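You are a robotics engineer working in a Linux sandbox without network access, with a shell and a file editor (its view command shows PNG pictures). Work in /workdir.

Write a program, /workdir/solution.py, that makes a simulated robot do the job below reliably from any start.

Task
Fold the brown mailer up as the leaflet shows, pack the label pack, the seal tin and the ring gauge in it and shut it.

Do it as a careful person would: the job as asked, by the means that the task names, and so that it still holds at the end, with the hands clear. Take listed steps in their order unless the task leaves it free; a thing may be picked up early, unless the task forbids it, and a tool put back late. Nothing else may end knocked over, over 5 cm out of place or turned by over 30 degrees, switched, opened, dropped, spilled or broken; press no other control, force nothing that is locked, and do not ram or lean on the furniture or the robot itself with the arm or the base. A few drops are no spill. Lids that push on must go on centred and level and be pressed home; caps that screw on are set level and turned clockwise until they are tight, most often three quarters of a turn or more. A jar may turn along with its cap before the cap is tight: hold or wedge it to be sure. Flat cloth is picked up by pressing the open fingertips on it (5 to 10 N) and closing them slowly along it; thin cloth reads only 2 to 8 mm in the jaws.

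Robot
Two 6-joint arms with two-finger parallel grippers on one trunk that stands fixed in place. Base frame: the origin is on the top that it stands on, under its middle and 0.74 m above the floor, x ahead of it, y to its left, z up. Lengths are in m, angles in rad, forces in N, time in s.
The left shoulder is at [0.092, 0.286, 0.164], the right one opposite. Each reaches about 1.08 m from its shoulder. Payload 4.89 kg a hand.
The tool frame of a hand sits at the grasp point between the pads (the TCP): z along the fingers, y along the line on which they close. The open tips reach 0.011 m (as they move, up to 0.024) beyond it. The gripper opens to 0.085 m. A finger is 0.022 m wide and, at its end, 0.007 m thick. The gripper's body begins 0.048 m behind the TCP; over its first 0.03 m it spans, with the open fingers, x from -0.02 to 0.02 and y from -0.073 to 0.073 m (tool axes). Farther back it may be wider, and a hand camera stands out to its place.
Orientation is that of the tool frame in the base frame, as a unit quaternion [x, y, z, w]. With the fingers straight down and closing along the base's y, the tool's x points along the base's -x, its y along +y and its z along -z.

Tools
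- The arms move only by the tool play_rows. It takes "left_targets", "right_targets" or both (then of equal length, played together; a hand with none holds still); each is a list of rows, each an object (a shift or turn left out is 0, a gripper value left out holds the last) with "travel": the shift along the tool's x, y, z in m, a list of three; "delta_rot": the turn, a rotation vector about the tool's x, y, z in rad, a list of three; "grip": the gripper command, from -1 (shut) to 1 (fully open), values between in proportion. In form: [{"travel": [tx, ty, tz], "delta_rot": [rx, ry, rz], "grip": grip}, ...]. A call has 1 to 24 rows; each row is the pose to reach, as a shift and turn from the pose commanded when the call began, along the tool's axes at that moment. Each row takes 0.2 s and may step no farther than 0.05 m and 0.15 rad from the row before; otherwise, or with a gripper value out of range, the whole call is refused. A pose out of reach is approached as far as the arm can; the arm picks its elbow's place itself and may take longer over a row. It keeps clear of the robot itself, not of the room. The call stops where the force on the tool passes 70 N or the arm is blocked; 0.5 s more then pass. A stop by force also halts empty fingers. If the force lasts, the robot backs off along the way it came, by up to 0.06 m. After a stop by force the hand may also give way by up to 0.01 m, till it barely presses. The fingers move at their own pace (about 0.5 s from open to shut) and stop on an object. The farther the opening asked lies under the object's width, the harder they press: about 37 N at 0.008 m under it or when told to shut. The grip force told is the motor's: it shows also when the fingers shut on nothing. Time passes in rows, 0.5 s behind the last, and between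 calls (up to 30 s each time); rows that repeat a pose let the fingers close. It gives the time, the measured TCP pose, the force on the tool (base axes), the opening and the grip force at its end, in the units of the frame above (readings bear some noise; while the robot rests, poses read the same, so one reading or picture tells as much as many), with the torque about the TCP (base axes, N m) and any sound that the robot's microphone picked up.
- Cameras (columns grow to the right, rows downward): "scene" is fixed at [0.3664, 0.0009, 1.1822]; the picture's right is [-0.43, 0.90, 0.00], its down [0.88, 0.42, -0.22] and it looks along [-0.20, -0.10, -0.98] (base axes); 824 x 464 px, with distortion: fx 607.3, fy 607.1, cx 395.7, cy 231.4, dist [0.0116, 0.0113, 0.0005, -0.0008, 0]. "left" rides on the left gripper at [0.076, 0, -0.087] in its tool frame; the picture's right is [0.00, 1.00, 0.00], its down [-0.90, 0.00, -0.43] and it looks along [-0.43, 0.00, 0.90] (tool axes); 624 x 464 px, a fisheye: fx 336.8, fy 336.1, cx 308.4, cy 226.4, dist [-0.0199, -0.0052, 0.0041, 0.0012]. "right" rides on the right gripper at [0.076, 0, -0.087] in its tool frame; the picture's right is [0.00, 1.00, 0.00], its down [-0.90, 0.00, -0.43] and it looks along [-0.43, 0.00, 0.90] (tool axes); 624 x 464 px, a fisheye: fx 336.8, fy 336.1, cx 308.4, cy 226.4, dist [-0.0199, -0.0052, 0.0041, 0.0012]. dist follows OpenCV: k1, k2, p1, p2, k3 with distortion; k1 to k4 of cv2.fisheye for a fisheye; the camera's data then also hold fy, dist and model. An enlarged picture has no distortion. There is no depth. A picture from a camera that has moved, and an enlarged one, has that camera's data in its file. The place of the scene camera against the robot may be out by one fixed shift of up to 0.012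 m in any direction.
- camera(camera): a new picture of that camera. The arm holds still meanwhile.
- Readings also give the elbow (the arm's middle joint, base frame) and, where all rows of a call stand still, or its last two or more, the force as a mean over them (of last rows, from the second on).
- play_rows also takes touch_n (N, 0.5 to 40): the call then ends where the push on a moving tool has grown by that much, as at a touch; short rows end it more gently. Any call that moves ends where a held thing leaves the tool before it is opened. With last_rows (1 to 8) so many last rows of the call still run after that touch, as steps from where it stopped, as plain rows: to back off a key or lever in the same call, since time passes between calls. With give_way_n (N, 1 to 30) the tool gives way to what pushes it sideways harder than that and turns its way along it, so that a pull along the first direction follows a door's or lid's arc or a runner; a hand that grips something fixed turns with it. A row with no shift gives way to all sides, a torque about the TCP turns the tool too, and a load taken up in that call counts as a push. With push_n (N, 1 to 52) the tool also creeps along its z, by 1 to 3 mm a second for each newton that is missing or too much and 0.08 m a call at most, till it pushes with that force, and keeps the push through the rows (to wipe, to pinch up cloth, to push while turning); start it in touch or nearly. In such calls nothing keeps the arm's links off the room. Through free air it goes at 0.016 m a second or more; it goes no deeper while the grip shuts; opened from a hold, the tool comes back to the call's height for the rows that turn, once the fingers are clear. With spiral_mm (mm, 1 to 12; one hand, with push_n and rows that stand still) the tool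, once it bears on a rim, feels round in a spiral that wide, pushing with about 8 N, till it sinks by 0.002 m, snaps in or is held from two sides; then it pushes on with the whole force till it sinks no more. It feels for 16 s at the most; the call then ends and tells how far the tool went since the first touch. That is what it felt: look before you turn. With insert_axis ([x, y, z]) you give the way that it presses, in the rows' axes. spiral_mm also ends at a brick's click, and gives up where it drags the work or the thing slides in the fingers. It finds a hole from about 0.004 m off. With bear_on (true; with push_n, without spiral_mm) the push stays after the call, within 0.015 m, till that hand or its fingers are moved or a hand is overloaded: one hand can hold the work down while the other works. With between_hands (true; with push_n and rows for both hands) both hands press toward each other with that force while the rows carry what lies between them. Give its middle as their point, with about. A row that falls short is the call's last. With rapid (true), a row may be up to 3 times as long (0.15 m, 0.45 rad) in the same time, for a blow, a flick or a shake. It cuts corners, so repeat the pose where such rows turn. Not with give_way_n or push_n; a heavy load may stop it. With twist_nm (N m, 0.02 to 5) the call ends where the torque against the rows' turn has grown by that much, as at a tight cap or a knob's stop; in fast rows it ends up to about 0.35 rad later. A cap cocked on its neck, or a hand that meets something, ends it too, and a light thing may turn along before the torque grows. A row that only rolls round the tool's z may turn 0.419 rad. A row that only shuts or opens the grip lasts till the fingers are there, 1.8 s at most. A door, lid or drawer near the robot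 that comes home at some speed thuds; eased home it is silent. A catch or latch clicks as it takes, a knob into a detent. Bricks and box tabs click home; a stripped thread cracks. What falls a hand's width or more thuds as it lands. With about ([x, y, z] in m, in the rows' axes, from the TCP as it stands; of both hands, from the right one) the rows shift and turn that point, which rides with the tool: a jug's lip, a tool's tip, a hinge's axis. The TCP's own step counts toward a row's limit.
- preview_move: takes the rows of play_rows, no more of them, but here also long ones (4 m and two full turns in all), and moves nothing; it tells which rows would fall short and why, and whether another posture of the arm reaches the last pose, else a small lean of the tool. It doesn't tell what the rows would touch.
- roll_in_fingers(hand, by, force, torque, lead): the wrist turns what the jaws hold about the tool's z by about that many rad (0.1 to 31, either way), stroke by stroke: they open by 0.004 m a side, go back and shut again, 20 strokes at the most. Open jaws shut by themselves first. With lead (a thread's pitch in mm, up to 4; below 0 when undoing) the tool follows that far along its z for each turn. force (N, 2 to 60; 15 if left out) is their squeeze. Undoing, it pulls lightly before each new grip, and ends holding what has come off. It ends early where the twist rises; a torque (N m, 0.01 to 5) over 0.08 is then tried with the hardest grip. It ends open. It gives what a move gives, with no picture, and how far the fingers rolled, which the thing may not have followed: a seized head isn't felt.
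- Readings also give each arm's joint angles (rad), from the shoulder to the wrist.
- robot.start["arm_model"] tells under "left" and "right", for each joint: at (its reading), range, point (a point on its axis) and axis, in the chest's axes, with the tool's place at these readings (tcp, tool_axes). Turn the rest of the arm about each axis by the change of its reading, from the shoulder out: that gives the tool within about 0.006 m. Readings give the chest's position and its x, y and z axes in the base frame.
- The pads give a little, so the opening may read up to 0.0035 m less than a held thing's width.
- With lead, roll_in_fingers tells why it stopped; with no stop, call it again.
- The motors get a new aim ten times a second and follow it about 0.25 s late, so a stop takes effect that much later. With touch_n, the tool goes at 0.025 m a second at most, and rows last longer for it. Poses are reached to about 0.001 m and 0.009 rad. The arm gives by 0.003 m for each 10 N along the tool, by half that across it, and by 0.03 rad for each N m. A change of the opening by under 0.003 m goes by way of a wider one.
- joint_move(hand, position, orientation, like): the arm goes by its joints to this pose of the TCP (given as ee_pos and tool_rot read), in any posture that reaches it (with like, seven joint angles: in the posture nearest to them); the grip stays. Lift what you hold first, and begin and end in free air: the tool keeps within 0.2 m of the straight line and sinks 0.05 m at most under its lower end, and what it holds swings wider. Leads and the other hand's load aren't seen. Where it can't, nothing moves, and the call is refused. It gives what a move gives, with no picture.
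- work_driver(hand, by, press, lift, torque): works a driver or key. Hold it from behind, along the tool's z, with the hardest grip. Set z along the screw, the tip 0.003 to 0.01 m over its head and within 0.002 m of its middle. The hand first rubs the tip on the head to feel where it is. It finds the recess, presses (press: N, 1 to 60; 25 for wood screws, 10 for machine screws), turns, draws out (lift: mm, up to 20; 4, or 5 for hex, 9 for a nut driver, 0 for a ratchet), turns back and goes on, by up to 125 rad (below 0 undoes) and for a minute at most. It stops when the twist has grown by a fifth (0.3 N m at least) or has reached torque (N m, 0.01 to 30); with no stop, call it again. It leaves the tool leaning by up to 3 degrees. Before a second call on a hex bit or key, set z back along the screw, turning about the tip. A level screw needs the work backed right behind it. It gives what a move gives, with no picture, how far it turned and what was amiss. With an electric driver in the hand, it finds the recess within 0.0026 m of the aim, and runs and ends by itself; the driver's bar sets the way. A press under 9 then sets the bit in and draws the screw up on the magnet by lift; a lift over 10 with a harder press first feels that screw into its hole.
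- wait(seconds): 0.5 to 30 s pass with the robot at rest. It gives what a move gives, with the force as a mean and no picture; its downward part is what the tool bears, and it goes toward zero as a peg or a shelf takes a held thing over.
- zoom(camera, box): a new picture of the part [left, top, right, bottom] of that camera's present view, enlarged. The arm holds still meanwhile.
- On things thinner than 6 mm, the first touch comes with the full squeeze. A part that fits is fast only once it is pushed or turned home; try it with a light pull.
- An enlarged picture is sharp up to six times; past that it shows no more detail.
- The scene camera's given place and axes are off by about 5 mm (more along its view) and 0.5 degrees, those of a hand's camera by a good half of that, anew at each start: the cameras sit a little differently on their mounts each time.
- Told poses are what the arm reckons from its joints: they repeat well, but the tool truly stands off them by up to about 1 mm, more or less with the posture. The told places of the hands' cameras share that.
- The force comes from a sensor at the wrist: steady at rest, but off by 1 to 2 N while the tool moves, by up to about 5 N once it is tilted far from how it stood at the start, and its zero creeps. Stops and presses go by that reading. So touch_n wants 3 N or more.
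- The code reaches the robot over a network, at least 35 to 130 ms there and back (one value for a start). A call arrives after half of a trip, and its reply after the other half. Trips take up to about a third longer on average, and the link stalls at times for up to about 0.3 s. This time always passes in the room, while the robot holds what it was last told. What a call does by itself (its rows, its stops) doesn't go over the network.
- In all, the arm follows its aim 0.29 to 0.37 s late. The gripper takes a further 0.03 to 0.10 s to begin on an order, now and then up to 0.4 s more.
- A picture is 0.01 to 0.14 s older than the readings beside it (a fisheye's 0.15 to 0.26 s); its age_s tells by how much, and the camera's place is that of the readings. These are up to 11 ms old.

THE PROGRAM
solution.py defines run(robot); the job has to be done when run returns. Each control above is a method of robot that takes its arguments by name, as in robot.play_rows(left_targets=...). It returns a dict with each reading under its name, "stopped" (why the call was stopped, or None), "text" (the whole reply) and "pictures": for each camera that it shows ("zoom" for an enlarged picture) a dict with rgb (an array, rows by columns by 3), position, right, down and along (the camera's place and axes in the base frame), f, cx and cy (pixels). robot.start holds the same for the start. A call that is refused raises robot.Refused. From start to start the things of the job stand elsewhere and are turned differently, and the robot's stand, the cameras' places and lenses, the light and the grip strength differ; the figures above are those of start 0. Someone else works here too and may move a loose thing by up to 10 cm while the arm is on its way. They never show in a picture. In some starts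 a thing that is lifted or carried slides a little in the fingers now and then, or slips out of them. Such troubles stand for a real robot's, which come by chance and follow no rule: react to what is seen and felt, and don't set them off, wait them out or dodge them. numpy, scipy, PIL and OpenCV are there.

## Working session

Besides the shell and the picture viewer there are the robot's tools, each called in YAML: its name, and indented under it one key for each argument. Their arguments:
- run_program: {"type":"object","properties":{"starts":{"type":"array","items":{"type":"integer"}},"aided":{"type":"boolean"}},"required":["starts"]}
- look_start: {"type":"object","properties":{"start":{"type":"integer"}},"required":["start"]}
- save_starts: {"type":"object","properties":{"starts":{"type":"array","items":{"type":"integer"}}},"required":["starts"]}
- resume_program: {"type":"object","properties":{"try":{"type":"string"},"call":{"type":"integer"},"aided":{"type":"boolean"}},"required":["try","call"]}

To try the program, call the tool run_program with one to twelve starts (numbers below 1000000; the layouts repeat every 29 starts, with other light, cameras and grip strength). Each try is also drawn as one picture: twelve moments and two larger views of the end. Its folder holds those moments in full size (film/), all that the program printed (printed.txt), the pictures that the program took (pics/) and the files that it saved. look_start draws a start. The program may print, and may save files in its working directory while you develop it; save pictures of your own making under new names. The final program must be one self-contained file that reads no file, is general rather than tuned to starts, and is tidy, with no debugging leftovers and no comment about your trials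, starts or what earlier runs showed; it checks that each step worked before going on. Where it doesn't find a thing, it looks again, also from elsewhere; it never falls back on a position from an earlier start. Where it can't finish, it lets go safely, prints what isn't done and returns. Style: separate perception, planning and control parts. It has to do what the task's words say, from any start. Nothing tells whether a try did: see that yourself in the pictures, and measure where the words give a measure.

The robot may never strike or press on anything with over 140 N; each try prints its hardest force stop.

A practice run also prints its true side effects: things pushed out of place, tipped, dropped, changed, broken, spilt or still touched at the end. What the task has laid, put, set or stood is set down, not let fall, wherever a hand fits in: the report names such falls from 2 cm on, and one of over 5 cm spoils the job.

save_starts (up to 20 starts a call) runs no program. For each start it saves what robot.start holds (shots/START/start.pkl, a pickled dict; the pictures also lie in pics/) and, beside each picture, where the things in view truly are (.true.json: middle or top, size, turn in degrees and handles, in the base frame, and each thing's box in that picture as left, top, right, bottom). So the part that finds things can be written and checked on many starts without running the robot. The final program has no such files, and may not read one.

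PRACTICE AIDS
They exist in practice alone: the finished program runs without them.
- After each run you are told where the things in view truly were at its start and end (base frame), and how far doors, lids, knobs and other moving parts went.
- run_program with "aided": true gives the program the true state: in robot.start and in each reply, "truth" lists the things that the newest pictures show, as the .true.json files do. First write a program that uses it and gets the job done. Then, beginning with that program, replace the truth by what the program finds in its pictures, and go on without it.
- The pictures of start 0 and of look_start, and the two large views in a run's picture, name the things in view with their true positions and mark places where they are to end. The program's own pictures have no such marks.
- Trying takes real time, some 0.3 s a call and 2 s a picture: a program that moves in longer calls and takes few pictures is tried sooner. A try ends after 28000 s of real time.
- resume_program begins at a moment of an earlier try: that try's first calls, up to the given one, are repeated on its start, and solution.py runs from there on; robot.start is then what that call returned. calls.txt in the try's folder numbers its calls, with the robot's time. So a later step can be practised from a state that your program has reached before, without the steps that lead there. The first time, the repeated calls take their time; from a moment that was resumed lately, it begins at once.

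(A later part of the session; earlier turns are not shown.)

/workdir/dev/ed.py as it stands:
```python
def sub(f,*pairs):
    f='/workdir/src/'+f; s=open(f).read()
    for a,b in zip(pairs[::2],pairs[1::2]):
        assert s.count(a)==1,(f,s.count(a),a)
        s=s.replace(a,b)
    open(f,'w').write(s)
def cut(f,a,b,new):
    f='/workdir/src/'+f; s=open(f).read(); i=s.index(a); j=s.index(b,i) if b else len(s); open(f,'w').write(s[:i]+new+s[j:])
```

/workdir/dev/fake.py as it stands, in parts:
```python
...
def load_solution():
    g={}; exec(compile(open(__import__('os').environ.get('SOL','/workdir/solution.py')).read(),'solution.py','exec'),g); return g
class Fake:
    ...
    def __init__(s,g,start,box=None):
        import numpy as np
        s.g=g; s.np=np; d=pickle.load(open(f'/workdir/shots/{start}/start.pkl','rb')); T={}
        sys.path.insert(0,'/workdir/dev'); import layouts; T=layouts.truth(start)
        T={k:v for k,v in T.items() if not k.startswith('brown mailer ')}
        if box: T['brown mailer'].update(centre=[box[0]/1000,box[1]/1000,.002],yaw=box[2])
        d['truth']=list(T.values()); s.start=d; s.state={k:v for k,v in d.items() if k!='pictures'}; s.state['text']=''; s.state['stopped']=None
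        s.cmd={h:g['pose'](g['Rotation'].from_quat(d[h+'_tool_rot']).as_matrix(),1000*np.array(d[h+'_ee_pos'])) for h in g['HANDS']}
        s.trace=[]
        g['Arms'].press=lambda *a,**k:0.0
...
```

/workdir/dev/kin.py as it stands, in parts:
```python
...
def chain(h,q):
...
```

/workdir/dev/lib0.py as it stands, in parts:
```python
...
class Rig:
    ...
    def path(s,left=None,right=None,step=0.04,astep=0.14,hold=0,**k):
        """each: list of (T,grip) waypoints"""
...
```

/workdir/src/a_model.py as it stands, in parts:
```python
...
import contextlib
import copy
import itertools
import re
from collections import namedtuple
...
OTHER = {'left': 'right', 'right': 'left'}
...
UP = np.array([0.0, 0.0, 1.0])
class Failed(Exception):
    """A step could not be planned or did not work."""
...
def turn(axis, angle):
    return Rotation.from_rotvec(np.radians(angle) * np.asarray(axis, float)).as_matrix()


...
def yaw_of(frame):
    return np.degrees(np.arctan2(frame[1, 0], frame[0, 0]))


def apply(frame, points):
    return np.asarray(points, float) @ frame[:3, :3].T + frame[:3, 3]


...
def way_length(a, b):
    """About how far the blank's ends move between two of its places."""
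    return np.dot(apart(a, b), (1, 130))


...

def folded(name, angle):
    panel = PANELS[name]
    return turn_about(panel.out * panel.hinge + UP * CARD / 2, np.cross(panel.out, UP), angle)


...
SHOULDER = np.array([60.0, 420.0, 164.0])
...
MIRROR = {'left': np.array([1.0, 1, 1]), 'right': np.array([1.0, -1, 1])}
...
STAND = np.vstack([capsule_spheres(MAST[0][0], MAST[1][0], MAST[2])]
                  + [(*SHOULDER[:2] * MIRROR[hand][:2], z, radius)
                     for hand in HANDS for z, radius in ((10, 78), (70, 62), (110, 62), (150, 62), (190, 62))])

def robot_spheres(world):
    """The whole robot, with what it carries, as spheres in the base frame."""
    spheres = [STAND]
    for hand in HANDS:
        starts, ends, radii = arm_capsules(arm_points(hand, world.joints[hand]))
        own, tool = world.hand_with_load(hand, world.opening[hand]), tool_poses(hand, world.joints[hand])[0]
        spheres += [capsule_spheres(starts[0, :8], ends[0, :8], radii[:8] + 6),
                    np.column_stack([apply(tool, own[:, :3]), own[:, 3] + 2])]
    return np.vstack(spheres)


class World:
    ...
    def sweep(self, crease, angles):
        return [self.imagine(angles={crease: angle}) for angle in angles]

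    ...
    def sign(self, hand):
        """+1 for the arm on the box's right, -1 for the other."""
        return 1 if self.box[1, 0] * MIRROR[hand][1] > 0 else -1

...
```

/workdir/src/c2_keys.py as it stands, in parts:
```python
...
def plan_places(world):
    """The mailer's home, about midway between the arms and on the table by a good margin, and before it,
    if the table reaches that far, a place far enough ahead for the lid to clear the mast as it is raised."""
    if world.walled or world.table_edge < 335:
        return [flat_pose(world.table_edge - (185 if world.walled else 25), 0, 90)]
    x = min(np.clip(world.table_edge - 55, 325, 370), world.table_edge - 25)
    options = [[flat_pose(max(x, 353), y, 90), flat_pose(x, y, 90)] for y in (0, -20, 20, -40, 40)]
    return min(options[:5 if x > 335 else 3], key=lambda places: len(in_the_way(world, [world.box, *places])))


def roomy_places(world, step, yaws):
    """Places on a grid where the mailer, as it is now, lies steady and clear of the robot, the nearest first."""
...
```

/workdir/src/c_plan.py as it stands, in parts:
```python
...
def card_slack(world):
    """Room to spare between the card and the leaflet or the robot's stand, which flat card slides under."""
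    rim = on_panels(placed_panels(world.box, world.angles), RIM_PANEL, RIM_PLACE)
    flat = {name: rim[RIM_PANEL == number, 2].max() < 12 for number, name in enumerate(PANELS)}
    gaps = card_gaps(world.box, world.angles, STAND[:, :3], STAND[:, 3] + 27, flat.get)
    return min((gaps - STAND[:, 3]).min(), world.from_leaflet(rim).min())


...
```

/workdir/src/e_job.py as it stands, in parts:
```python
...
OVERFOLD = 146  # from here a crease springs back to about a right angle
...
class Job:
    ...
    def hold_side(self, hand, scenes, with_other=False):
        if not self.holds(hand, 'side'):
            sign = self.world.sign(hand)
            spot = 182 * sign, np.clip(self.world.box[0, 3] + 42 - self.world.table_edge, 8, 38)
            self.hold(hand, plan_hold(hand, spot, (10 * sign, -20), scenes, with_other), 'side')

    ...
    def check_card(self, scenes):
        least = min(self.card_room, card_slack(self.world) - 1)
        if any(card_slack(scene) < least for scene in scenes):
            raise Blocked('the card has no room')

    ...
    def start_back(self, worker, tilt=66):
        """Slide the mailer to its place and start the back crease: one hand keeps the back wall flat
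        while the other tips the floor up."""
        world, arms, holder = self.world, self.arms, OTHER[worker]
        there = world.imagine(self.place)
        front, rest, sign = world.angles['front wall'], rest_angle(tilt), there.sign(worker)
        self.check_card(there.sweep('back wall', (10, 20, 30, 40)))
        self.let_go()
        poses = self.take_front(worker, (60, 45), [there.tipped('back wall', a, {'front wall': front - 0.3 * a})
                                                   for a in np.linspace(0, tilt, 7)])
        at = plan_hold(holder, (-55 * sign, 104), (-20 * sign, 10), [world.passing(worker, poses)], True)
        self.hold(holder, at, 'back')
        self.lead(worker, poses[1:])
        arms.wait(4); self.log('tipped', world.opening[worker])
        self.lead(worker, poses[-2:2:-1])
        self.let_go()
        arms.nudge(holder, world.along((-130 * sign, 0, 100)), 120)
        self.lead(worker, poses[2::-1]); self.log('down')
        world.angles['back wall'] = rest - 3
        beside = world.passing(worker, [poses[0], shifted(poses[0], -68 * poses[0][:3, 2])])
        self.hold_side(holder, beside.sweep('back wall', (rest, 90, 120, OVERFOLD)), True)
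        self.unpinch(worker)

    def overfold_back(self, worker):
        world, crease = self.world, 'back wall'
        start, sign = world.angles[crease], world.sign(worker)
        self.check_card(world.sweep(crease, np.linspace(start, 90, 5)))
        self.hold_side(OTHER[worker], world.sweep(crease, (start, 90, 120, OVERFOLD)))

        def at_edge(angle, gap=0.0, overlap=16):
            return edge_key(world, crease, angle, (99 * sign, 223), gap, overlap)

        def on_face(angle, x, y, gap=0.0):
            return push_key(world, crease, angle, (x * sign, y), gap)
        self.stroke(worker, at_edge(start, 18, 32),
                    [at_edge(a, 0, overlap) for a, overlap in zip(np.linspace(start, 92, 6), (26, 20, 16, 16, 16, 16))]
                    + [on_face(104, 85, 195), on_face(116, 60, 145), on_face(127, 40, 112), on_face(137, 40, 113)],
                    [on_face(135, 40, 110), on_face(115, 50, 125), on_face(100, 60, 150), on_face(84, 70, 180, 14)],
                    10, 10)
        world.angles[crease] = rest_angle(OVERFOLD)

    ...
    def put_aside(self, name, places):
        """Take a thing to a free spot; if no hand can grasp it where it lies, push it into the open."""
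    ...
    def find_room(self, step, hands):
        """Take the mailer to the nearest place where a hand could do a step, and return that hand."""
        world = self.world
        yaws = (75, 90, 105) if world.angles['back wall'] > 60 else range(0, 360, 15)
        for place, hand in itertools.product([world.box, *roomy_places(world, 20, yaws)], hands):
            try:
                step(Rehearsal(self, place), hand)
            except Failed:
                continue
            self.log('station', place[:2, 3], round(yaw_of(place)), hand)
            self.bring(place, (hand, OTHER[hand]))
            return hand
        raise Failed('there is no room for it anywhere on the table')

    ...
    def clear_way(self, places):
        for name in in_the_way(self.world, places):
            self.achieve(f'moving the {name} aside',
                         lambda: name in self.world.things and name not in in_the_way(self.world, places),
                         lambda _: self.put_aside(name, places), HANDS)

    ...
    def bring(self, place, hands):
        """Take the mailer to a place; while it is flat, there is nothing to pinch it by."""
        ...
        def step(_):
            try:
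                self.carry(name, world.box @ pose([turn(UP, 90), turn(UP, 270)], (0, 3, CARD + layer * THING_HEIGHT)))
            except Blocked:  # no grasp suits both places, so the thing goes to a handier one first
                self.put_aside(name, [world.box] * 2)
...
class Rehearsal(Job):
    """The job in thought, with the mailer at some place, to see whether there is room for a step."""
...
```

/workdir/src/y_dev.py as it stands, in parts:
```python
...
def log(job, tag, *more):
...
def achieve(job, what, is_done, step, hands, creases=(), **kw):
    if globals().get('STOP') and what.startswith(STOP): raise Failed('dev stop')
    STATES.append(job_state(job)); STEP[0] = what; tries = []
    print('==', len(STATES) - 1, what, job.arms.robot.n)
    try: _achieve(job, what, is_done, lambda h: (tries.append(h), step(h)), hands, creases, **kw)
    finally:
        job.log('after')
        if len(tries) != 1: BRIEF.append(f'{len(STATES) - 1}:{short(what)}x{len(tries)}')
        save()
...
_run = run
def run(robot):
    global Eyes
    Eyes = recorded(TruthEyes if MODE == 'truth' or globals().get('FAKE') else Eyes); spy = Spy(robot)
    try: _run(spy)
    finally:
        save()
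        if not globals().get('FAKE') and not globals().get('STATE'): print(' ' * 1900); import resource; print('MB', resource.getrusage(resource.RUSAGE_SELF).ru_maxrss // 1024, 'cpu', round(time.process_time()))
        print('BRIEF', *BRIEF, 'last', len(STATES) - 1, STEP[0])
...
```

```bash
cd /workdir
python3 - <<'E'
import sys; sys.path.insert(0,'/workdir/dev')
from ed import *
sub('e_job.py','''            sign = self.world.sign(hand)
            spot = 182 * sign, np.clip(self.world.box[0, 3] + 42 - self.world.table_edge, 8, 38)
''','''            sign = self.world.sign(hand)
            spot = 182 * sign, np.clip(apply(self.world.box, (182 * sign, 0, 0))[0] + 42 - self.world.table_edge, 8, 38)
''','''        for place, hand in itertools.product([world.box, *roomy_places(world, 20, yaws)], hands):
            try:
                step(Rehearsal(self, place), hand)
            except Failed:
                continue
            self.log('station', place[:2, 3], round(yaw_of(place)), hand)
            self.bring(place, (hand, OTHER[hand]))
            return hand
''','''        elsewhere = (place for place in roomy_places(world, 20, yaws) if way_length(place, world.box) > 30)
        for place in itertools.chain([world.box], elsewhere):
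            for hand in hands:
                try:
                    step(Rehearsal(self, place), hand)
                except Failed:
                    continue
                self.log('station', place[:2, 3], round(yaw_of(place)), hand)
                self.bring(place, (hand, OTHER[hand]))
                return hand
''')
sub('c2_keys.py','(185 if world.walled','(197 if world.walled')
E
dev/B; cat > /tmp/prof.py <<'E'
import sys,cProfile,pstats,time; sys.path.insert(0,'/workdir/dev')
from fake import *
g=load_solution(); g['FAKE']=True; g['STOP']=sys.argv[2]
F=Fake(g,int(sys.argv[1])); p=cProfile.Profile(); p.runcall(g['run'],F); pstats.Stats(p).sort_stats('cumtime').print_stats('solution',22)
E
(timeout 400 dev/P /tmp/prof.py 14 'sliding the mailer' > /tmp/14.txt 2>&1 &); timeout 400 dev/P /tmp/prof.py 20 'folding the left front ear' 2>&1 | cut -c1-150 | grep -v '^$' | tail -62; grep -v '^$' /tmp/14.txt | cut -c1-150 | head -30
```

```text
== 0 folding the front wall 20
folding the front wall: the card has no room
folding the front wall: the card has no room
station [150. 120.] -60 left
route (np.float64(130.0), np.float64(80.0), -60) (np.float64(150.0), np.float64(120.0), -60)
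== 1 moving the label pack aside 24
== 2 moving the ring gauge aside 38
folding the front wall: dev stop
station [150. 120.] -60 left
route (np.float64(130.0), np.float64(80.0), -60) (np.float64(150.0), np.float64(120.0), -60)
folding the front wall: dev stop
station [150. 120.] -60 left
route (np.float64(130.0), np.float64(80.0), -60) (np.float64(150.0), np.float64(120.0), -60)
folding the front wall: dev stop
station [150. 120.] -60 left
route (np.float64(130.0), np.float64(80.0), -60) (np.float64(150.0), np.float64(120.0), -60)
folding the front wall: dev stop
Giving up: folding the front wall did not work. Not done: fold the mailer up; pack the label pack; pack the seal tin; pack the ring gauge; shut the ma
BRIEF 2:ftfwx6 last 2 moving the ring gauge aside
         43255485 function calls (43214046 primitive calls) in 62.298 seconds
   Ordered by: cumulative time
   List reduced from 504 to 176 due to restriction <'solution'>
   List reduced from 176 to 22 due to restriction <22>
   ncalls  tottime  percall  cumtime  percall filename:lineno(function)
        1    0.000    0.000   62.298   62.298 solution.py:2491(run)
        1    0.000    0.000   62.297   62.297 solution.py:2333(run)
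        1    0.000    0.000   61.095   61.095 solution.py:2263(raise_walls)
        1    0.000    0.000   61.095   61.095 solution.py:2215(fold)
      7/1    0.000    0.000   61.095   61.095 solution.py:2474(achieve)
      3/1    0.003    0.001   61.093   61.093 solution.py:2170(achieve)
```

```bash
cd /workdir; cat > /tmp/prof.py <<'E'
import sys,cProfile,pstats,time,signal; sys.path.insert(0,'/workdir/dev')
from fake import *
g=load_solution(); g['FAKE']=True
def stop(*a): raise KeyboardInterrupt
signal.signal(signal.SIGALRM,stop); signal.alarm(int(sys.argv[2]))
F=Fake(g,int(sys.argv[1])); p=cProfile.Profile()
try: p.runcall(g['run'],F)
except KeyboardInterrupt: pass
pstats.Stats(p).sort_stats('cumtime').print_stats('solution',26)
E
(dev/P /tmp/prof.py 14 80 > /tmp/14.txt 2>&1 &); dev/P /tmp/prof.py 20 80 2>&1 | cut -c1-120 | grep -v '^$' | tail -42; sleep 1; grep -v '^$' /tmp/14.txt | cut -c1-120 | tail -22
```

```text
== 0 folding the front wall 21
== 1 folding the back wall 42
folding the back wall: the card has no room
folding the back wall: the card has no room
station [ 222. -120.] 120 right
route (np.float64(222.0), np.float64(-120.0), 120)
== 2 sliding the mailer 46
== 3 folding the back wall 79
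folding the back wall: the right hand has no room at pose 1 of 15
BRIEF 2:ftbwx3 last 3 folding the back wall
         29707344 function calls (29668188 primitive calls) in 79.994 seconds
   Ordered by: cumulative time
   List reduced from 525 to 173 due to restriction <'solution'>
   List reduced from 173 to 26 due to restriction <26>
   ncalls  tottime  percall  cumtime  percall filename:lineno(function)
        3    0.000    0.000  135.746   45.249 solution.py:2215(fold)
        1    0.000    0.000   79.995   79.995 solution.py:2333(run)
        1    0.000    0.000   79.994   79.994 solution.py:2263(raise_walls)
      4/3    0.000    0.000   78.117   26.039 solution.py:2474(achieve)
      4/3    0.000    0.000   78.112   26.037 solution.py:2170(achieve)
       33    0.020    0.001   65.223    1.976 solution.py:1508(travel)
       28    0.002    0.000   61.557    2.198 solution.py:1630(withdraw)
       26    0.003    0.000   58.144    2.236 solution.py:1611(go)
       33    0.005    0.000   57.748    1.750 solution.py:2533(plan_travel)
       33    0.150    0.005   57.743    1.750 solution.py:1037(plan_travel)
       34    0.544    0.016   56.251    1.654 solution.py:1018(cheapest_route)
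4640/4533    0.449    0.000   52.901    0.012 solution.py:918(slack)
     4363    0.543    0.000   52.686    0.012 solution.py:1059(is_free)
        7    0.000    0.000   48.995    6.999 solution.py:1645(look)
        8    0.002    0.000   48.882    6.110 solution.py:1639(withdraw_all)
      6/5    0.000    0.000   29.758    5.952 solution.py:2478(<lambda>)
        5    0.001    0.000   29.758    5.952 solution.py:2188(attempt)
     4609    5.612    0.001   28.474    0.006 solution.py:878(room_slack)
     4614    0.918    0.000   22.056    0.005 solution.py:850(robot_slack)
     6125    6.570    0.001   21.899    0.004 solution.py:865(card_gaps)
        1    0.011    0.011   21.877   21.877 solution.py:2199(find_room)
    17491   10.825    0.001   20.269    0.001 solution.py:833(segment_gaps)
      421    0.006    0.000   16.471    0.039 solution.py:1890(start_back)
     9228    0.489    0.000   15.810    0.002 solution.py:845(capsule_gap)
     8504    0.543    0.000   14.035    0.002 solution.py:151(panel_frames)
   136090    1.055    0.000   13.350    0.000 solution.py:146(folded)
        3    0.000    0.000   46.476   15.492 solution.py:2215(fold)
      8/3    0.000    0.000   46.476   15.492 solution.py:2474(achieve)
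      8/3    0.000    0.000   46.465   15.488 solution.py:2170(achieve)
     14/7    0.000    0.000   45.188    6.455 solution.py:2478(<lambda>)
        7    0.002    0.000   45.188    6.455 solution.py:2188(attempt)
       46    0.009    0.000   44.022    0.957 solution.py:2533(plan_travel)
       46    0.230    0.005   44.013    0.957 solution.py:1037(plan_travel)
3039/2799    0.364    0.000   43.180    0.015 solution.py:918(slack)
       48    0.453    0.009   41.805    0.871 solution.py:1018(cheapest_route)
       39    0.004    0.000   41.152    1.055 solution.py:1611(go)
     2574    0.496    0.000   39.074    0.015 solution.py:1059(is_free)
       78    0.005    0.000   34.800    0.446 solution.py:1630(withdraw)
        2    0.003    0.002   34.514   17.257 solution.py:2199(find_room)
       22    0.001    0.000   34.369    1.562 solution.py:1639(withdraw_all)
     2973    4.255    0.001   24.070    0.008 solution.py:878(room_slack)
     5698    8.014    0.001   23.929    0.004 solution.py:865(card_gaps)
       43    0.030    0.001   23.258    0.541 solution.py:1508(travel)
    11008    0.721    0.000   19.892    0.002 solution.py:151(panel_frames)
      851    0.060    0.000   19.463    0.023 solution.py:1358(roomy_places)
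   176175    1.510    0.000   18.998    0.000 solution.py:146(folded)
     2976    0.718    0.000   17.251    0.006 solution.py:850(robot_slack)
    10740    9.071    0.001   17.105    0.002 solution.py:833(segment_gaps)
```

```bash
cd /workdir; python3 - <<'E'
import sys; sys.path.insert(0,'/workdir/dev')
from ed import *
sub('a_model.py','import copy\n','import copy\nimport functools\n','def folded(name','@functools.lru_cache(maxsize=2000)\ndef folded(name',
'''

def robot_spheres(world):''','''# The same with the room through which the shoulders swing.
KEEP_OUT = np.vstack([STAND] + [(*(SHOULDER + turn(UP, pan) @ (138, 0, 0)) * MIRROR[hand], 62)
                                for hand in HANDS for pan in range(0, 360, 20)])


def robot_spheres(world):''')
sub('c_plan.py','STAND[:, :3], STAND[:, 3] + 27','KEEP_OUT[:, :3], KEEP_OUT[:, 3] + 27','(gaps - STAND[:, 3])','(gaps - KEEP_OUT[:, 3])')
sub('e_job.py',"there.sweep('back wall', (10, 20, 30, 40))","there.sweep('back wall', range(10, 91, 10))",
"        self.check_card(world.sweep(crease, np.linspace(start, 90, 5)))\n","        self.check_card(world.sweep(crease, np.linspace(start, OVERFOLD, 9)))\n")
sub('y_dev.py',"raise Failed('dev stop')","raise SystemExit","    try: _run(spy)\n","    try: _run(spy)\n    except SystemExit: pass\n")
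E
dev/B; (timeout 300 python3 dev/fake.py 14 > /tmp/14.txt 2>&1 &); timeout 300 python3 -u dev/fake.py 20 2>&1 | cut -c1-120 | grep -v -E '^== .*(pack|wing|outer)'; sleep 5; grep -v -E '^== .*(pack|wing|outer)' /tmp/14.txt | cut -c1-120
```

```text
== 0 folding the front wall 21
== 1 folding the back wall 42
folding the back wall: the card has no room
folding the back wall: the card has no room
station [ 182. -200.] -15 right
route (np.float64(182.0), np.float64(-200.0), 60) (np.float64(182.0), np.float64(-200.0), -15)
== 2 sliding the mailer 46
== 3 sliding the mailer 57
== 4 folding the back wall 89
folding the back wall: the card has no room
folding the back wall: the card has no room
station [222. -80.] 0 left
route (np.float64(222.0), np.float64(-80.0), 0)
== 5 sliding the mailer 95
route (np.float64(222.0), np.float64(0.0), 90)
== 6 sliding the mailer 124
== 7 folding the front wall 135
== 8 folding the left back ear 146
folding the left back ear: the right hand has no room at pose 5 of 20
station [222.   0.] 105 right
route (np.float64(222.0), np.float64(0.0), 105)
== 9 moving the ring gauge aside 149
== 10 sliding the mailer 163
== 11 folding the left front ear 183
== 12 folding the right back ear 189
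folding the right back ear: the left hand has no room at pose 7 of 20
station [222.   0.] 75 left
route (np.float64(222.0), np.float64(0.0), 75)
== 13 sliding the mailer 197
== 14 folding the right front ear 217
folding the left outer wall: the card has no room
station [222.  40.] 75 left
route (np.float64(222.0), np.float64(40.0), 75)
== 16 sliding the mailer 229
locking the left outer wall: the right hand has no room at pose 1 of 18
station [222.  40.] 90 right
route (np.float64(222.0), np.float64(40.0), 90)
== 18 sliding the mailer 254
folding the right outer wall: the card has no room
station [222.  40.] 75 right
route (np.float64(222.0), np.float64(40.0), 75)
== 20 sliding the mailer 286
route (np.float64(222.0), np.float64(0.0), 90)
== 22 sliding the mailer 328
== 28 folding the tuck flap 419
== 29 shutting the lid 438
The mailer is folded, packed and shut.
BRIEF 3:ftbwx3 5:ftbwx3 10:ftlbex2 13:ftrbex2 16:ftlowx2 18:ltlowx2 20:ftrowx2 last 29 shutting the lid
MB 167 cpu 146.6 sim 1026
```

```bash
cd /workdir; grep -v -E '^== .*(pack|wing|outer)' /tmp/14.txt | cut -c1-120; pkill -f fake.py; python3 - <<'E'
import sys; sys.path.insert(0,'/workdir/dev')
from ed import *
sub('a_model.py','range(0, 360, 20)])','range(180, 281, 20)])','through which the shoulders swing','through which the shoulders swing as the arms work on the mailer')
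sub('e_job.py',"range(10, 91, 10)","range(10, OVERFOLD, 12)")
E
dev/B; timeout 300 python3 -u dev/fake.py 14 > /tmp/14.txt 2>&1 & timeout 300 python3 -u dev/fake.py 20 2>&1 | cut -c1-120 | grep -v -E '^== .*(pack|wing|outer|ear)'; wait; grep -v -E '^== .*(pack|wing|outer|ear)' /tmp/14.txt | cut -c1-120
```

```text
== 0 folding the front wall 21
== 1 folding the back wall 42
folding the back wall: the card has no room
folding the back wall: the card has no room
station [182. -60.] -135 left
route (np.float64(182.0), np.float64(-160.0), 150) (np.float64(182.0), np.float64(-60.0), -135)
== 2 sliding the mailer 46
== 3 sliding the mailer 56
== 4 folding the back wall 89
folding the back wall: the card has no room
folding the back wall: the card has no room
station [182. -80.] -120 left
route (np.float64(182.0), np.float64(-80.0), -120)
== 5 sliding the mailer 94
route (np.float64(222.0), np.float64(-80.0), 180) (np.float64(222.0), np.float64(-120.0), 90) (np.float64(222.0), np.flo
== 6 sliding the mailer 120
sliding the mailer: the left hand has no room at the front wall
== 7 sliding the mailer 135
== 8 sliding the mailer 148
== 9 folding the front wall 159
folding the right back ear: the left hand has no room at pose 5 of 20
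station [222.   0.] 75 left
route (np.float64(222.0), np.float64(0.0), 75)
== 11 sliding the mailer 173
folding the left back ear: the right hand has no room at pose 7 of 20
station [222.   0.] 105 right
route (np.float64(222.0), np.float64(0.0), 105)
== 14 moving the ring gauge aside 208
== 15 sliding the mailer 224
folding the right outer wall: the card has no room
station [222. -40.] 105 right
route (np.float64(222.0), np.float64(-40.0), 105)
== 18 sliding the mailer 256
locking the right outer wall: the left hand has no room at pose 1 of 18
station [222. -40.] 90 left
route (np.float64(222.0), np.float64(-40.0), 90)
== 20 sliding the mailer 281
locking the left outer wall: the right hand has no room at pose 10 of 18
station [222. -40.] 105 right
route (np.float64(222.0), np.float64(-40.0), 105)
== 23 sliding the mailer 330
route (np.float64(222.0), np.float64(0.0), 90)
== 24 sliding the mailer 360
== 30 folding the tuck flap 451
== 31 shutting the lid 470
The mailer is folded, packed and shut.
BRIEF 3:ftbwx3 5:ftbwx3 6:stmx2 11:ftrbex2 15:ftlbex2 18:ftrowx2 20:ltrowx2 23:ltlowx2 last 31 shutting the lid
MB 169 cpu 144.6 sim 1087
== 0 folding the front wall 20
folding the front wall: the card has no room
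folding the front wall: the card has no room
station [150. 120.] -60 left
route (np.float64(130.0), np.float64(80.0), -60) (np.float64(150.0), np.float64(120.0), -60)
== 2 moving the ring gauge aside 38
== 3 sliding the mailer 52
== 4 sliding the mailer 68
== 5 folding the back wall 97
folding the back wall: the card has no room
folding the back wall: the card has no room
station [170.  60.] -45 right
route (np.float64(170.0), np.float64(160.0), -30) (np.float64(170.0), np.float64(60.0), -45)
== 7 sliding the mailer 115
sliding the mailer: the right hand has no room at the front wall
== 8 sliding the mailer 129
== 9 folding the back wall 162
folding the back wall: the card has no room
folding the back wall: the card has no room
station [210.  60.] -45 right
route (np.float64(210.0), np.float64(60.0), -45)
== 10 moving the ring gauge aside 167
== 11 sliding the mailer 181
route (np.float64(170.0), np.float64(160.0), 30) (np.float64(250.0), np.float64(0.0), 90)
== 12 sliding the mailer 205
== 13 sliding the mailer 215
== 14 folding the front wall 225
folding the left outer wall: the card has no room
station [250.   0.] 105 left
route (np.float64(250.0), np.float64(0.0), 105)
== 20 moving the ring gauge aside 271
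== 21 sliding the mailer 285
folding the right outer wall: the card has no room
station [250.   0.] 90 right
route (np.float64(250.0), np.float64(0.0), 90)
== 24 sliding the mailer 333
== 31 folding the tuck flap 459
== 32 shutting the lid 478
The mailer is folded, packed and shut.
BRIEF 3:stmx2 4:ftfwx3 7:stmx2 8:ftbwx3 11:ftbwx3 21:ftlowx2 24:ftrowx2 last 32 shutting the lid
MB 170 cpu 201.9 sim 1058
```

```bash
cd /workdir; python3 - <<'E'
import sys; sys.path.insert(0,'/workdir/dev')
from ed import *
sub('a_model.py','range(180, 281, 20)])','range(180, 251, 14)])')
sub('e_job.py',"range(10, OVERFOLD, 12)","np.linspace(8, OVERFOLD, 24)","np.linspace(start, OVERFOLD, 9)))\n        self.hold_side","np.linspace(start, OVERFOLD, 20)))\n        self.hold_side",
"self.put_aside(name, places), HANDS)","self.put_aside(name, [*places, self.home]), HANDS)")
E
dev/B; sed -i 's/xargs -P2/xargs -P${J:-2}/' dev/FA; (J=1 nohup dev/FA 0 2 3 10 15 22 24 27 4 7 9 16 8 19 26 28 11 > /tmp/fa_all.txt 2>&1 &); sleep 2; cat > /tmp/stop.py <<'E'
STOP = ('folding the left back ear', 'folding the right back ear')
E
dev/B /tmp/stop.py
```

```text
(no output)
```

run_program:
  starts: [14,43,20,49]
  aided: true

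```text
start 14: the program ran to its end; ended at 382 s after 172 calls; force stops 1, the hardest at 70 N; side effects: sample mailer right inner is still touched; picture: runs/052_start14/film.png
truly, at the start (base frame, m): brown mailer middle [0.146, 0.078, 0.002], turned -95.0 degrees; label pack middle [0.26, 0.385, 0.008], turned -99.0 degrees; brown mailer inside top [0.15, 0.077, 0.003], turned -95.0 degrees; seal tin middle [0.25, -0.303, 0.008], turned 126.0 degrees; ring gauge middle [0.281, -0.157, 0.008], turned -21.0 degrees; leaflet middle [0.544, -0.027, 0.133], turned -92.0 degrees; brown mailer left lid wing middle [0.334, 0.167, 0.002], turned to 0.0 degrees (shut 90.0, open 0.0); brown mailer tuck flap middle [0.408, 0.053, 0.002], turned to -0.0 degrees (shut 90.0, open 0.0); bundle of envelopes middle [0.58, 0.53, 0.007], turned -82.0 degrees; brown mailer left back ear middle [0.245, 0.184, 0.002], turned to 0.0 degrees (shut 90.0, open 0.0); brown mailer right lid wing middle [0.313, -0.046, 0.002], turned to 0.0 degrees (shut 90.0, open 0.0); brown mailer lid middle [0.323, 0.061, 0.002], turned to -0.0 degrees (shut 90.0, open 0.0); stapler arm middle [0.579, -0.431, 0.041], turned to -0.0 degrees (shut 0.0, open 9.0); brown mailer left inner wall middle [0.165, 0.277, 0.002], turned to 0.0 degrees (shut 90.0, open 0.0); brown mailer left wall top middle [0.161, 0.241, 0.002], turned to 0.0 degrees (shut 90.0, open 0.0); brown mailer back wall middle [0.236, 0.069, 0.002], turned to -0.0 degrees (shut 90.0, open 0.0)
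truly, at the end (base frame, m): brown mailer middle [0.371, 0.019, 0.002], turned 90.0 degrees; label pack middle [0.26, 0.385, 0.008], turned -99.0 degrees; brown mailer inside top [0.367, 0.019, 0.003], turned 90.0 degrees; seal tin middle [0.25, -0.303, 0.008], turned 126.0 degrees; ring gauge middle [0.39, -0.289, 0.008], turned -51.0 degrees; brown mailer right inner wall middle [0.371, 0.219, 0.001], turned to 1.2 degrees (shut 90.0, open 0.0); brown mailer right wall top middle [0.371, 0.183, 0.001], turned to -1.1 degrees (shut 90.0, open 0.0); brown mailer right outer wall middle [0.371, 0.146, 0.002], turned to -0.0 degrees (shut 90.0, open 0.0); brown mailer right front ear middle [0.431, 0.134, 0.034], turned to -1.0 degrees (shut 90.0, open 0.0); brown mailer right back ear middle [0.31, 0.134, 0.033], turned to -0.7 degrees (shut 90.0, open 0.0); brown mailer right lid wing middle [0.301, 0.126, 0.123], turned to 0.7 degrees (shut 90.0, open 0.0); brown mailer front wall middle [0.43, 0.019, 0.035], turned to 85.1 degrees (shut 90.0, open 0.0); brown mailer back wall middle [0.31, 0.019, 0.035], turned to 83.0 degrees (shut 90.0, open 0.0); brown mailer left lid wing middle [0.302, -0.088, 0.123], turned to 1.3 degrees (shut 90.0, open 0.0); brown mailer lid middle [0.301, 0.019, 0.123], turned to 1.2 degrees (shut 90.0, open 0.0); brown mailer left front ear middle [0.431, -0.096, 0.034], turned to -1.0 degrees (shut 90.0, open 0.0)
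truly, parts that move: brown mailer left lid wing turns from 90 (shut) to 0 (open) degrees: 0 at the start, 0 to 2.6 on the way, 1.3 at the end; brown mailer tuck flap turns from 90 (shut) to 0 (open) degrees: -0 at the start, -0 to -0 on the way, -0 at the end; brown mailer left back ear turns from 90 (shut) to 0 (open) degrees: 0 at the start, -12.7 to 0.9 on the way, -0.7 at the end; brown mailer right lid wing turns from 90 (shut) to 0 (open) degrees: 0 at the start, 0 to 0.8 on the way, 0.7 at the end; brown mailer lid turns from 90 (shut) to 0 (open) degrees: -0 at the start, -0 to 6.7 on the way, 1.2 at the end; stapler arm turns from 0 (shut) to 9 (open) degrees: -0 at the start, -0 to -0 on the way, -0 at the end; brown mailer left inner wall turns from 90 (shut) to 0 (open) degrees: 0 at the start, -0.1 to 0 on the way, -0.1 at the end; brown mailer left wall top turns from 90 (shut) to 0 (open) degrees: 0 at the start, -0.2 to 0 on the way, -0.1 at the end
0.7] 0.0 0.93 bw 28/28 fw 61/61
139 287s after F [-1,9,29] [-2,1,-1] bw=28
== 4 folding the back wall 139
153 330s over F [-1,7,28] [0,1,7] bw=142 lbe=-13 rbe=-13 box [ 0 -2  2] 0 0
  see track [0.1 0.1] -0.1 0.93 bw 83/83
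158 342s after F [-1,6,28] [-2,1,-1] bw=83 lbe=-1 rbe=-1
== 5 folding the front wall 158
  # 159 play_rows the right wrist leant on something, up to 16 N
168 374s over F [-1,4,27] [1,-1,8] fw=143 lfe=-14 rfe=-14
  see track [0.3 0.2] -0.1 0.91 fw 84/85
172 382s after F [-3,4,27] [-1,0,0] fw=85 lfe=-1 rfe=-1
                                                                                                                                                                                                                                                                                                                                                                                                                                                                                                                                                                                                                                                                                                                                                                                                                                                                                                                                                                                                                                                                                                                                                                                                                                                                                                                                                                                                                                                                                                                                                                                                                                                                                                                                                                                                                                                                                                                                                                            
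MB 216 cpu 41
BRIEF 2:stmx2 2:ftfwx3 last 5 folding the front wall

start 43: the program ran to its end; ended at 369 s after 167 calls; force stops 1, the hardest at 70 N; side effects: sample mailer right inner is still touched; picture: runs/052_start43/film.png
truly, at the start (base frame, m): brown mailer middle [0.146, 0.078, 0.002], turned -95.0 degrees; label pack middle [0.26, 0.385, 0.008], turned -99.0 degrees; brown mailer inside top [0.15, 0.077, 0.003], turned -95.0 degrees; seal tin middle [0.25, -0.303, 0.008], turned 126.0 degrees; ring gauge middle [0.281, -0.157, 0.008], turned -21.0 degrees; leaflet middle [0.544, -0.027, 0.133], turned -92.0 degrees; stapler arm middle [0.579, -0.431, 0.041], turned to -0.0 degrees (shut 0.0, open 9.0); brown mailer right lid wing middle [0.313, -0.046, 0.002], turned to 0.0 degrees (shut 90.0, open 0.0); brown mailer tuck flap middle [0.408, 0.053, 0.002], turned to -0.0 degrees (shut 90.0, open 0.0); stapler middle [0.58, -0.43, 0.016], turned -110.0 degrees; brown mailer lid middle [0.323, 0.061, 0.002], turned to -0.0 degrees (shut 90.0, open 0.0); bundle of envelopes middle [0.58, 0.53, 0.007], turned -82.0 degrees; brown mailer left lid wing middle [0.334, 0.167, 0.002], turned to 0.0 degrees (shut 90.0, open 0.0); brown mailer right back ear middle [0.223, -0.045, 0.002], turned to 0.0 degrees (shut 90.0, open 0.0)
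truly, at the end (base frame, m): brown mailer middle [0.371, 0.019, 0.002], turned 90.0 degrees; label pack middle [0.26, 0.385, 0.008], turned -99.0 degrees; brown mailer inside top [0.367, 0.019, 0.003], turned 90.0 degrees; seal tin middle [0.25, -0.303, 0.008], turned 126.0 degrees; ring gauge middle [0.4, -0.291, 0.008], turned -51.0 degrees; brown mailer right inner wall middle [0.37, 0.219, 0.001], turned to 1.1 degrees (shut 90.0, open 0.0); brown mailer right wall top middle [0.37, 0.183, 0.001], turned to -1.0 degrees (shut 90.0, open 0.0); brown mailer right outer wall middle [0.37, 0.146, 0.002], turned to -0.0 degrees (shut 90.0, open 0.0); brown mailer right front ear middle [0.43, 0.135, 0.034], turned to -0.9 degrees (shut 90.0, open 0.0); brown mailer right back ear middle [0.31, 0.134, 0.033], turned to -0.8 degrees (shut 90.0, open 0.0); brown mailer right lid wing middle [0.301, 0.126, 0.123], turned to 0.7 degrees (shut 90.0, open 0.0); brown mailer front wall middle [0.43, 0.019, 0.035], turned to 85.2 degrees (shut 90.0, open 0.0); brown mailer back wall middle [0.311, 0.019, 0.035], turned to 83.1 degrees (shut 90.0, open 0.0); brown mailer left lid wing middle [0.302, -0.088, 0.123], turned to 1.3 degrees (shut 90.0, open 0.0); brown mailer lid middle [0.301, 0.019, 0.123], turned to 1.3 degrees (shut 90.0, open 0.0); brown mailer left front ear middle [0.431, -0.096, 0.034], turned to -0.9 degrees (shut 90.0, open 0.0)
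truly, parts that move: stapler arm turns from 0 (shut) to 9 (open) degrees: -0 at the start, -0 to -0 on the way, -0 at the end; brown mailer right lid wing turns from 90 (shut) to 0 (open) degrees: 0 at the start, 0 to 0.8 on the way, 0.7 at the end; brown mailer tuck flap turns from 90 (shut) to 0 (open) degrees: -0 at the start, -0 to -0 on the way, -0 at the end; brown mailer lid turns from 90 (shut) to 0 (open) degrees: -0 at the start, -0 to 6.7 on the way, 1.3 at the end; brown mailer left lid wing turns from 90 (shut) to 0 (open) degrees: 0 at the start, 0 to 2.7 on the way, 1.3 at the end; brown mailer right back ear turns from 90 (shut) to 0 (open) degrees: 0 at the start, -13 to 0.7 on the way, -0.8 at the end; brown mailer left inner wall turns from 90 (shut) to 0 (open) degrees: 0 at the start, -0.1 to 0 on the way, -0 at the end; brown mailer left back ear turns from 90 (shut) to 0 (open) degrees: 0 at the start, -13 to 0.8 on the way, -0.8 at the end
w=32
  see track [ 0.1 -0.2] 0.2 0.92 bw 29/28 fw 61/61
134 275s after F [1,7,26] [1,-1,1] bw=28
== 4 folding the back wall 134
147 316s over F [2,4,25] [1,1,7] bw=142 lbe=-13 rbe=-13
  see track [ 0.7 -0.6] 0.4 0.92 bw 83/83
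152 328s after F [2,4,25] [2,-1,1] bw=83 lbe=-1 rbe=-1
== 5 folding the front wall 152
  # 153 play_rows the right wrist leant on something, up to 22 N
163 362s over F [2,4,25] [2,-2,8] fw=143 lfe=-14 rfe=-14
  see track [ 0.8 -0.7] 0.4 0.88 fw 85/85
167 369s after F [2,3,25] [2,-2,1] fw=85 lfe=-1 rfe=-1
                                                                                                                                                                                                                                                                                                                                                                                                                                                                                                                                                                                                                                                                                                                                                                                                                                                                                                                                                                                                                                                                                                                                                                                                                                                                                                                                                                                                                                                                                                                                                                                                                                                                                                                                                                                                                                                                                                                                                                            
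MB 215 cpu 42
BRIEF 2:stmx2 2:ftfwx3 last 5 folding the front wall

start 20: the program ran to its end; ended at 408 s after 168 calls; force stops 0; side effects: sample mailer left inner is still touched; picture: runs/052_start20/film.png
truly, at the start (base frame, m): brown mailer middle [0.07, -0.179, 0.002], turned 112.0 degrees; label pack middle [0.152, -0.615, 0.008], turned -109.0 degrees; brown mailer inside top [0.067, -0.181, 0.003], turned 112.0 degrees; seal tin middle [0.058, 0.228, 0.008], turned 30.0 degrees; ring gauge middle [0.063, 0.136, 0.008], turned 57.0 degrees
truly, at the end (base frame, m): brown mailer middle [0.223, 0.0, 0.002], turned 90.0 degrees; label pack middle [0.152, -0.615, 0.008], turned -109.0 degrees; brown mailer inside top [0.219, 0.0, 0.003], turned 90.0 degrees; seal tin middle [0.058, 0.228, 0.008], turned 30.0 degrees; ring gauge middle [0.063, 0.136, 0.008], turned 57.0 degrees; brown mailer left inner wall middle [0.223, -0.2, 0.001], turned to 1.0 degrees (shut 90.0, open 0.0); brown mailer left wall top middle [0.223, -0.163, 0.001], turned to -0.9 degrees (shut 90.0, open 0.0); brown mailer left outer wall middle [0.223, -0.127, 0.002], turned to -0.0 degrees (shut 90.0, open 0.0); brown mailer left back ear middle [0.16, -0.115, 0.033], turned to -0.8 degrees (shut 90.0, open 0.0); brown mailer left front ear middle [0.282, -0.115, 0.034], turned to -0.9 degrees (shut 90.0, open 0.0); brown mailer left lid wing middle [0.145, -0.106, 0.122], turned to 1.3 degrees (shut 90.0, open 0.0); brown mailer back wall middle [0.16, 0.0, 0.035], turned to 79.3 degrees (shut 90.0, open 0.0); brown mailer front wall middle [0.282, 0.0, 0.035], turned to 84.9 degrees (shut 90.0, open 0.0); brown mailer lid middle [0.144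, 0.0, 0.122], turned to 0.9 degrees (shut 90.0, open 0.0); brown mailer right lid wing middle [0.144, 0.107, 0.121], turned to -1.1 degrees (shut 90.0, open 0.0); brown mailer right front ear middle [0.282, 0.115, 0.034], turned to -0.9 degrees (shut 90.0, open 0.0)
truly, parts that move: brown mailer left front ear turns from 90 (shut) to 0 (open) degrees: -0 at the start, -12.7 to -0 on the way, -0.9 at the end; brown mailer left inner wall turns from 90 (shut) to 0 (open) degrees: 0 at the start, 0 to 1 on the way, 1 at the end; brown mailer left wall top turns from 90 (shut) to 0 (open) degrees: 0 at the start, -0.9 to 0 on the way, -0.9 at the end; brown mailer left outer wall turns from 90 (shut) to 0 (open) degrees: -0 at the start, -0.8 to 0.3 on the way, -0 at the end; brown mailer front wall turns from 90 (shut) to 0 (open) degrees: -0 at the start, -0 to 142.5 on the way, 84.9 at the end; brown mailer right front ear turns from 90 (shut) to 0 (open) degrees: -0 at the start, -12.7 to -0 on the way, -0.9 at the end; brown mailer right outer wall turns from 90 (shut) to 0 (open) degrees: -0 at the start, -0.1 to 2.7 on the way, 0.1 at the end; brown mailer right wall top turns from 90 (shut) to 0 (open) degrees: 0 at the start, -0.8 to 0 on the way, -0.7 at the end
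) F [0,1,1] [0,1,0]  box [-1 -2  2] 0 0
== 5 sliding the mailer 125
129 320s slid F [-2,1,1] [-1,0,1] fw=62 bw=78
  see track [-1.2  1.6] 0.3 0.82
138 340s after F [-2,0,2] [1,1,-1]  box [ 1 -2  2] 0 1
== 6 sliding the mailer 138
142 351s slid F [-2,0,1] [0,1,-2] fw=60 bw=80
  see track [-0.4 -1.5] -0.2 0.93
150 364s after F [-1,-1,1] [-1,1,-1] 
== 7 folding the front wall 150
164 401s over F [-3,-2,9] [-2,7,28] fw=142 lfe=-13 rfe=-13
  see track [-1.4 -1.5] -0.0 0.90 fw 85/85
168 408s after F [-1,-1,1] [-1,6,28] fw=85 lfe=-1 rfe=-1
                                                                                                                                                                                                                                                                                                                                                                                                                                                                                                                                                                                                                                                                                                                                                                                                                                                                                                                                                                                                                                                                                                                                                                                                                                                                                                                                                                                                                                                                                                                                                                                                                                                                                                                                                                                                                                                                                                                                     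                                       
MB 207 cpu 199
BRIEF 3:ftbwx3 last 7 folding the front wall

start 49: the program ran to its end; ended at 420 s after 172 calls; force stops 0; side effects: sample mailer left inner is still touched; picture: runs/052_start49/film.png
truly, at the start (base frame, m): brown mailer middle [0.07, -0.179, 0.002], turned 112.0 degrees; label pack middle [0.152, -0.615, 0.008], turned -109.0 degrees; brown mailer inside top [0.067, -0.181, 0.003], turned 112.0 degrees; seal tin middle [0.058, 0.228, 0.008], turned 30.0 degrees; ring gauge middle [0.063, 0.136, 0.008], turned 57.0 degrees; brown mailer front wall middle [0.154, -0.146, 0.002], turned to -0.0 degrees (shut 90.0, open 0.0); brown mailer left inner wall middle [0.144, -0.365, 0.002], turned to 0.0 degrees (shut 90.0, open 0.0); brown mailer left front ear middle [0.195, -0.253, 0.002], turned to -0.0 degrees (shut 90.0, open 0.0); brown mailer right front ear middle [0.11, -0.04, 0.002], turned to -0.0 degrees (shut 90.0, open 0.0); brown mailer left wall top middle [0.131, -0.332, 0.002], turned to 0.0 degrees (shut 90.0, open 0.0)
truly, at the end (base frame, m): brown mailer middle [0.222, 0.0, 0.002], turned 91.0 degrees; label pack middle [0.152, -0.615, 0.008], turned -109.0 degrees; brown mailer inside top [0.218, 0.0, 0.003], turned 91.0 degrees; seal tin middle [0.058, 0.228, 0.008], turned 30.0 degrees; ring gauge middle [0.063, 0.136, 0.008], turned 57.0 degrees; brown mailer left inner wall middle [0.224, -0.2, 0.001], turned to 1.0 degrees (shut 90.0, open 0.0); brown mailer left wall top middle [0.224, -0.163, 0.001], turned to -0.9 degrees (shut 90.0, open 0.0); brown mailer left outer wall middle [0.223, -0.127, 0.002], turned to -0.0 degrees (shut 90.0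, open 0.0); brown mailer left back ear middle [0.161, -0.115, 0.033], turned to -0.7 degrees (shut 90.0, open 0.0); brown mailer left front ear middle [0.282, -0.114, 0.034], turned to -0.9 degrees (shut 90.0, open 0.0); brown mailer left lid wing middle [0.148, -0.107, 0.122], turned to 1.3 degrees (shut 90.0, open 0.0); brown mailer back wall middle [0.159, 0.0, 0.035], turned to 80.5 degrees (shut 90.0, open 0.0); brown mailer front wall middle [0.281, 0.001, 0.035], turned to 85.3 degrees (shut 90.0, open 0.0); brown mailer lid middle [0.146, 0.0, 0.122], turned to 0.9 degrees (shut 90.0, open 0.0); brown mailer right lid wing middle [0.144, 0.106, 0.122], turned to -1.0 degrees (shut 90.0, open 0.0); brown mailer right front ear middle [0.28, 0.116, 0.034], turned to -0.8 degrees (shut 90.0, open 0.0)
truly, parts that move: brown mailer front wall turns from 90 (shut) to 0 (open) degrees: -0 at the start, -0 to 143 on the way, 85.3 at the end; brown mailer left inner wall turns from 90 (shut) to 0 (open) degrees: 0 at the start, 0 to 1 on the way, 1 at the end; brown mailer left front ear turns from 90 (shut) to 0 (open) degrees: -0 at the start, -13.8 to -0 on the way, -0.9 at the end; brown mailer right front ear turns from 90 (shut) to 0 (open) degrees: -0 at the start, -13.8 to -0 on the way, -0.8 at the end; brown mailer left wall top turns from 90 (shut) to 0 (open) degrees: 0 at the start, -0.9 to 0 on the way, -0.9 at the end; brown mailer left outer wall turns from 90 (shut) to 0 (open) degrees: -0 at the start, -0.7 to 0.3 on the way, -0 at the end; brown mailer right outer wall turns from 90 (shut) to 0 (open) degrees: -0 at the start, -0.1 to 2.5 on the way, 0.1 at the end; brown mailer back wall turns from 90 (shut) to 0 (open) degrees: -0 at the start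, -0.1 to 141.2 on the way, 80.5 at the end
, np.float64(0.0), 90) F [1,-1,-2] [0,-1,0] 
== 5 sliding the mailer 128
132 328s slid F [2,0,0] [1,0,0] bw=79
  see track [-0.4  1.5] -0.3 0.85
141 348s after F [1,0,-2] [-2,1,1]  box [ 0 -2  2] 0 1
== 6 sliding the mailer 141
145 360s slid F [0,0,-1] [-2,-1,1] fw=57 bw=81
  see track [ 0.  -0.5] 0.2 0.94
153 374s after F [0,1,-2] [-2,0,0] 
== 7 folding the front wall 153
168 413s over F [0,-1,8] [-2,6,29] fw=143 lfe=-14 rfe=-14
  see track [ 0.5 -0.2] 0.3 0.90 fw 84/85
172 420s after F [0,1,-2] [-1,5,28] fw=85 lfe=-1 rfe=-1 rlw=-1
                                                                                                                                                                                                                                                                                                                                                                                                                                                                                                                                                                                                                                                                                                                                                                                                                                                                                                                                                                                                                                                                                                                                                                                                                                                                                                                                                                                                                                                                                                                                                                                                                                                                                                                                                                                                                                                                                         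                                                                                   
MB 209 cpu 206
BRIEF 3:ftbwx3 last 7 folding the front wall
```

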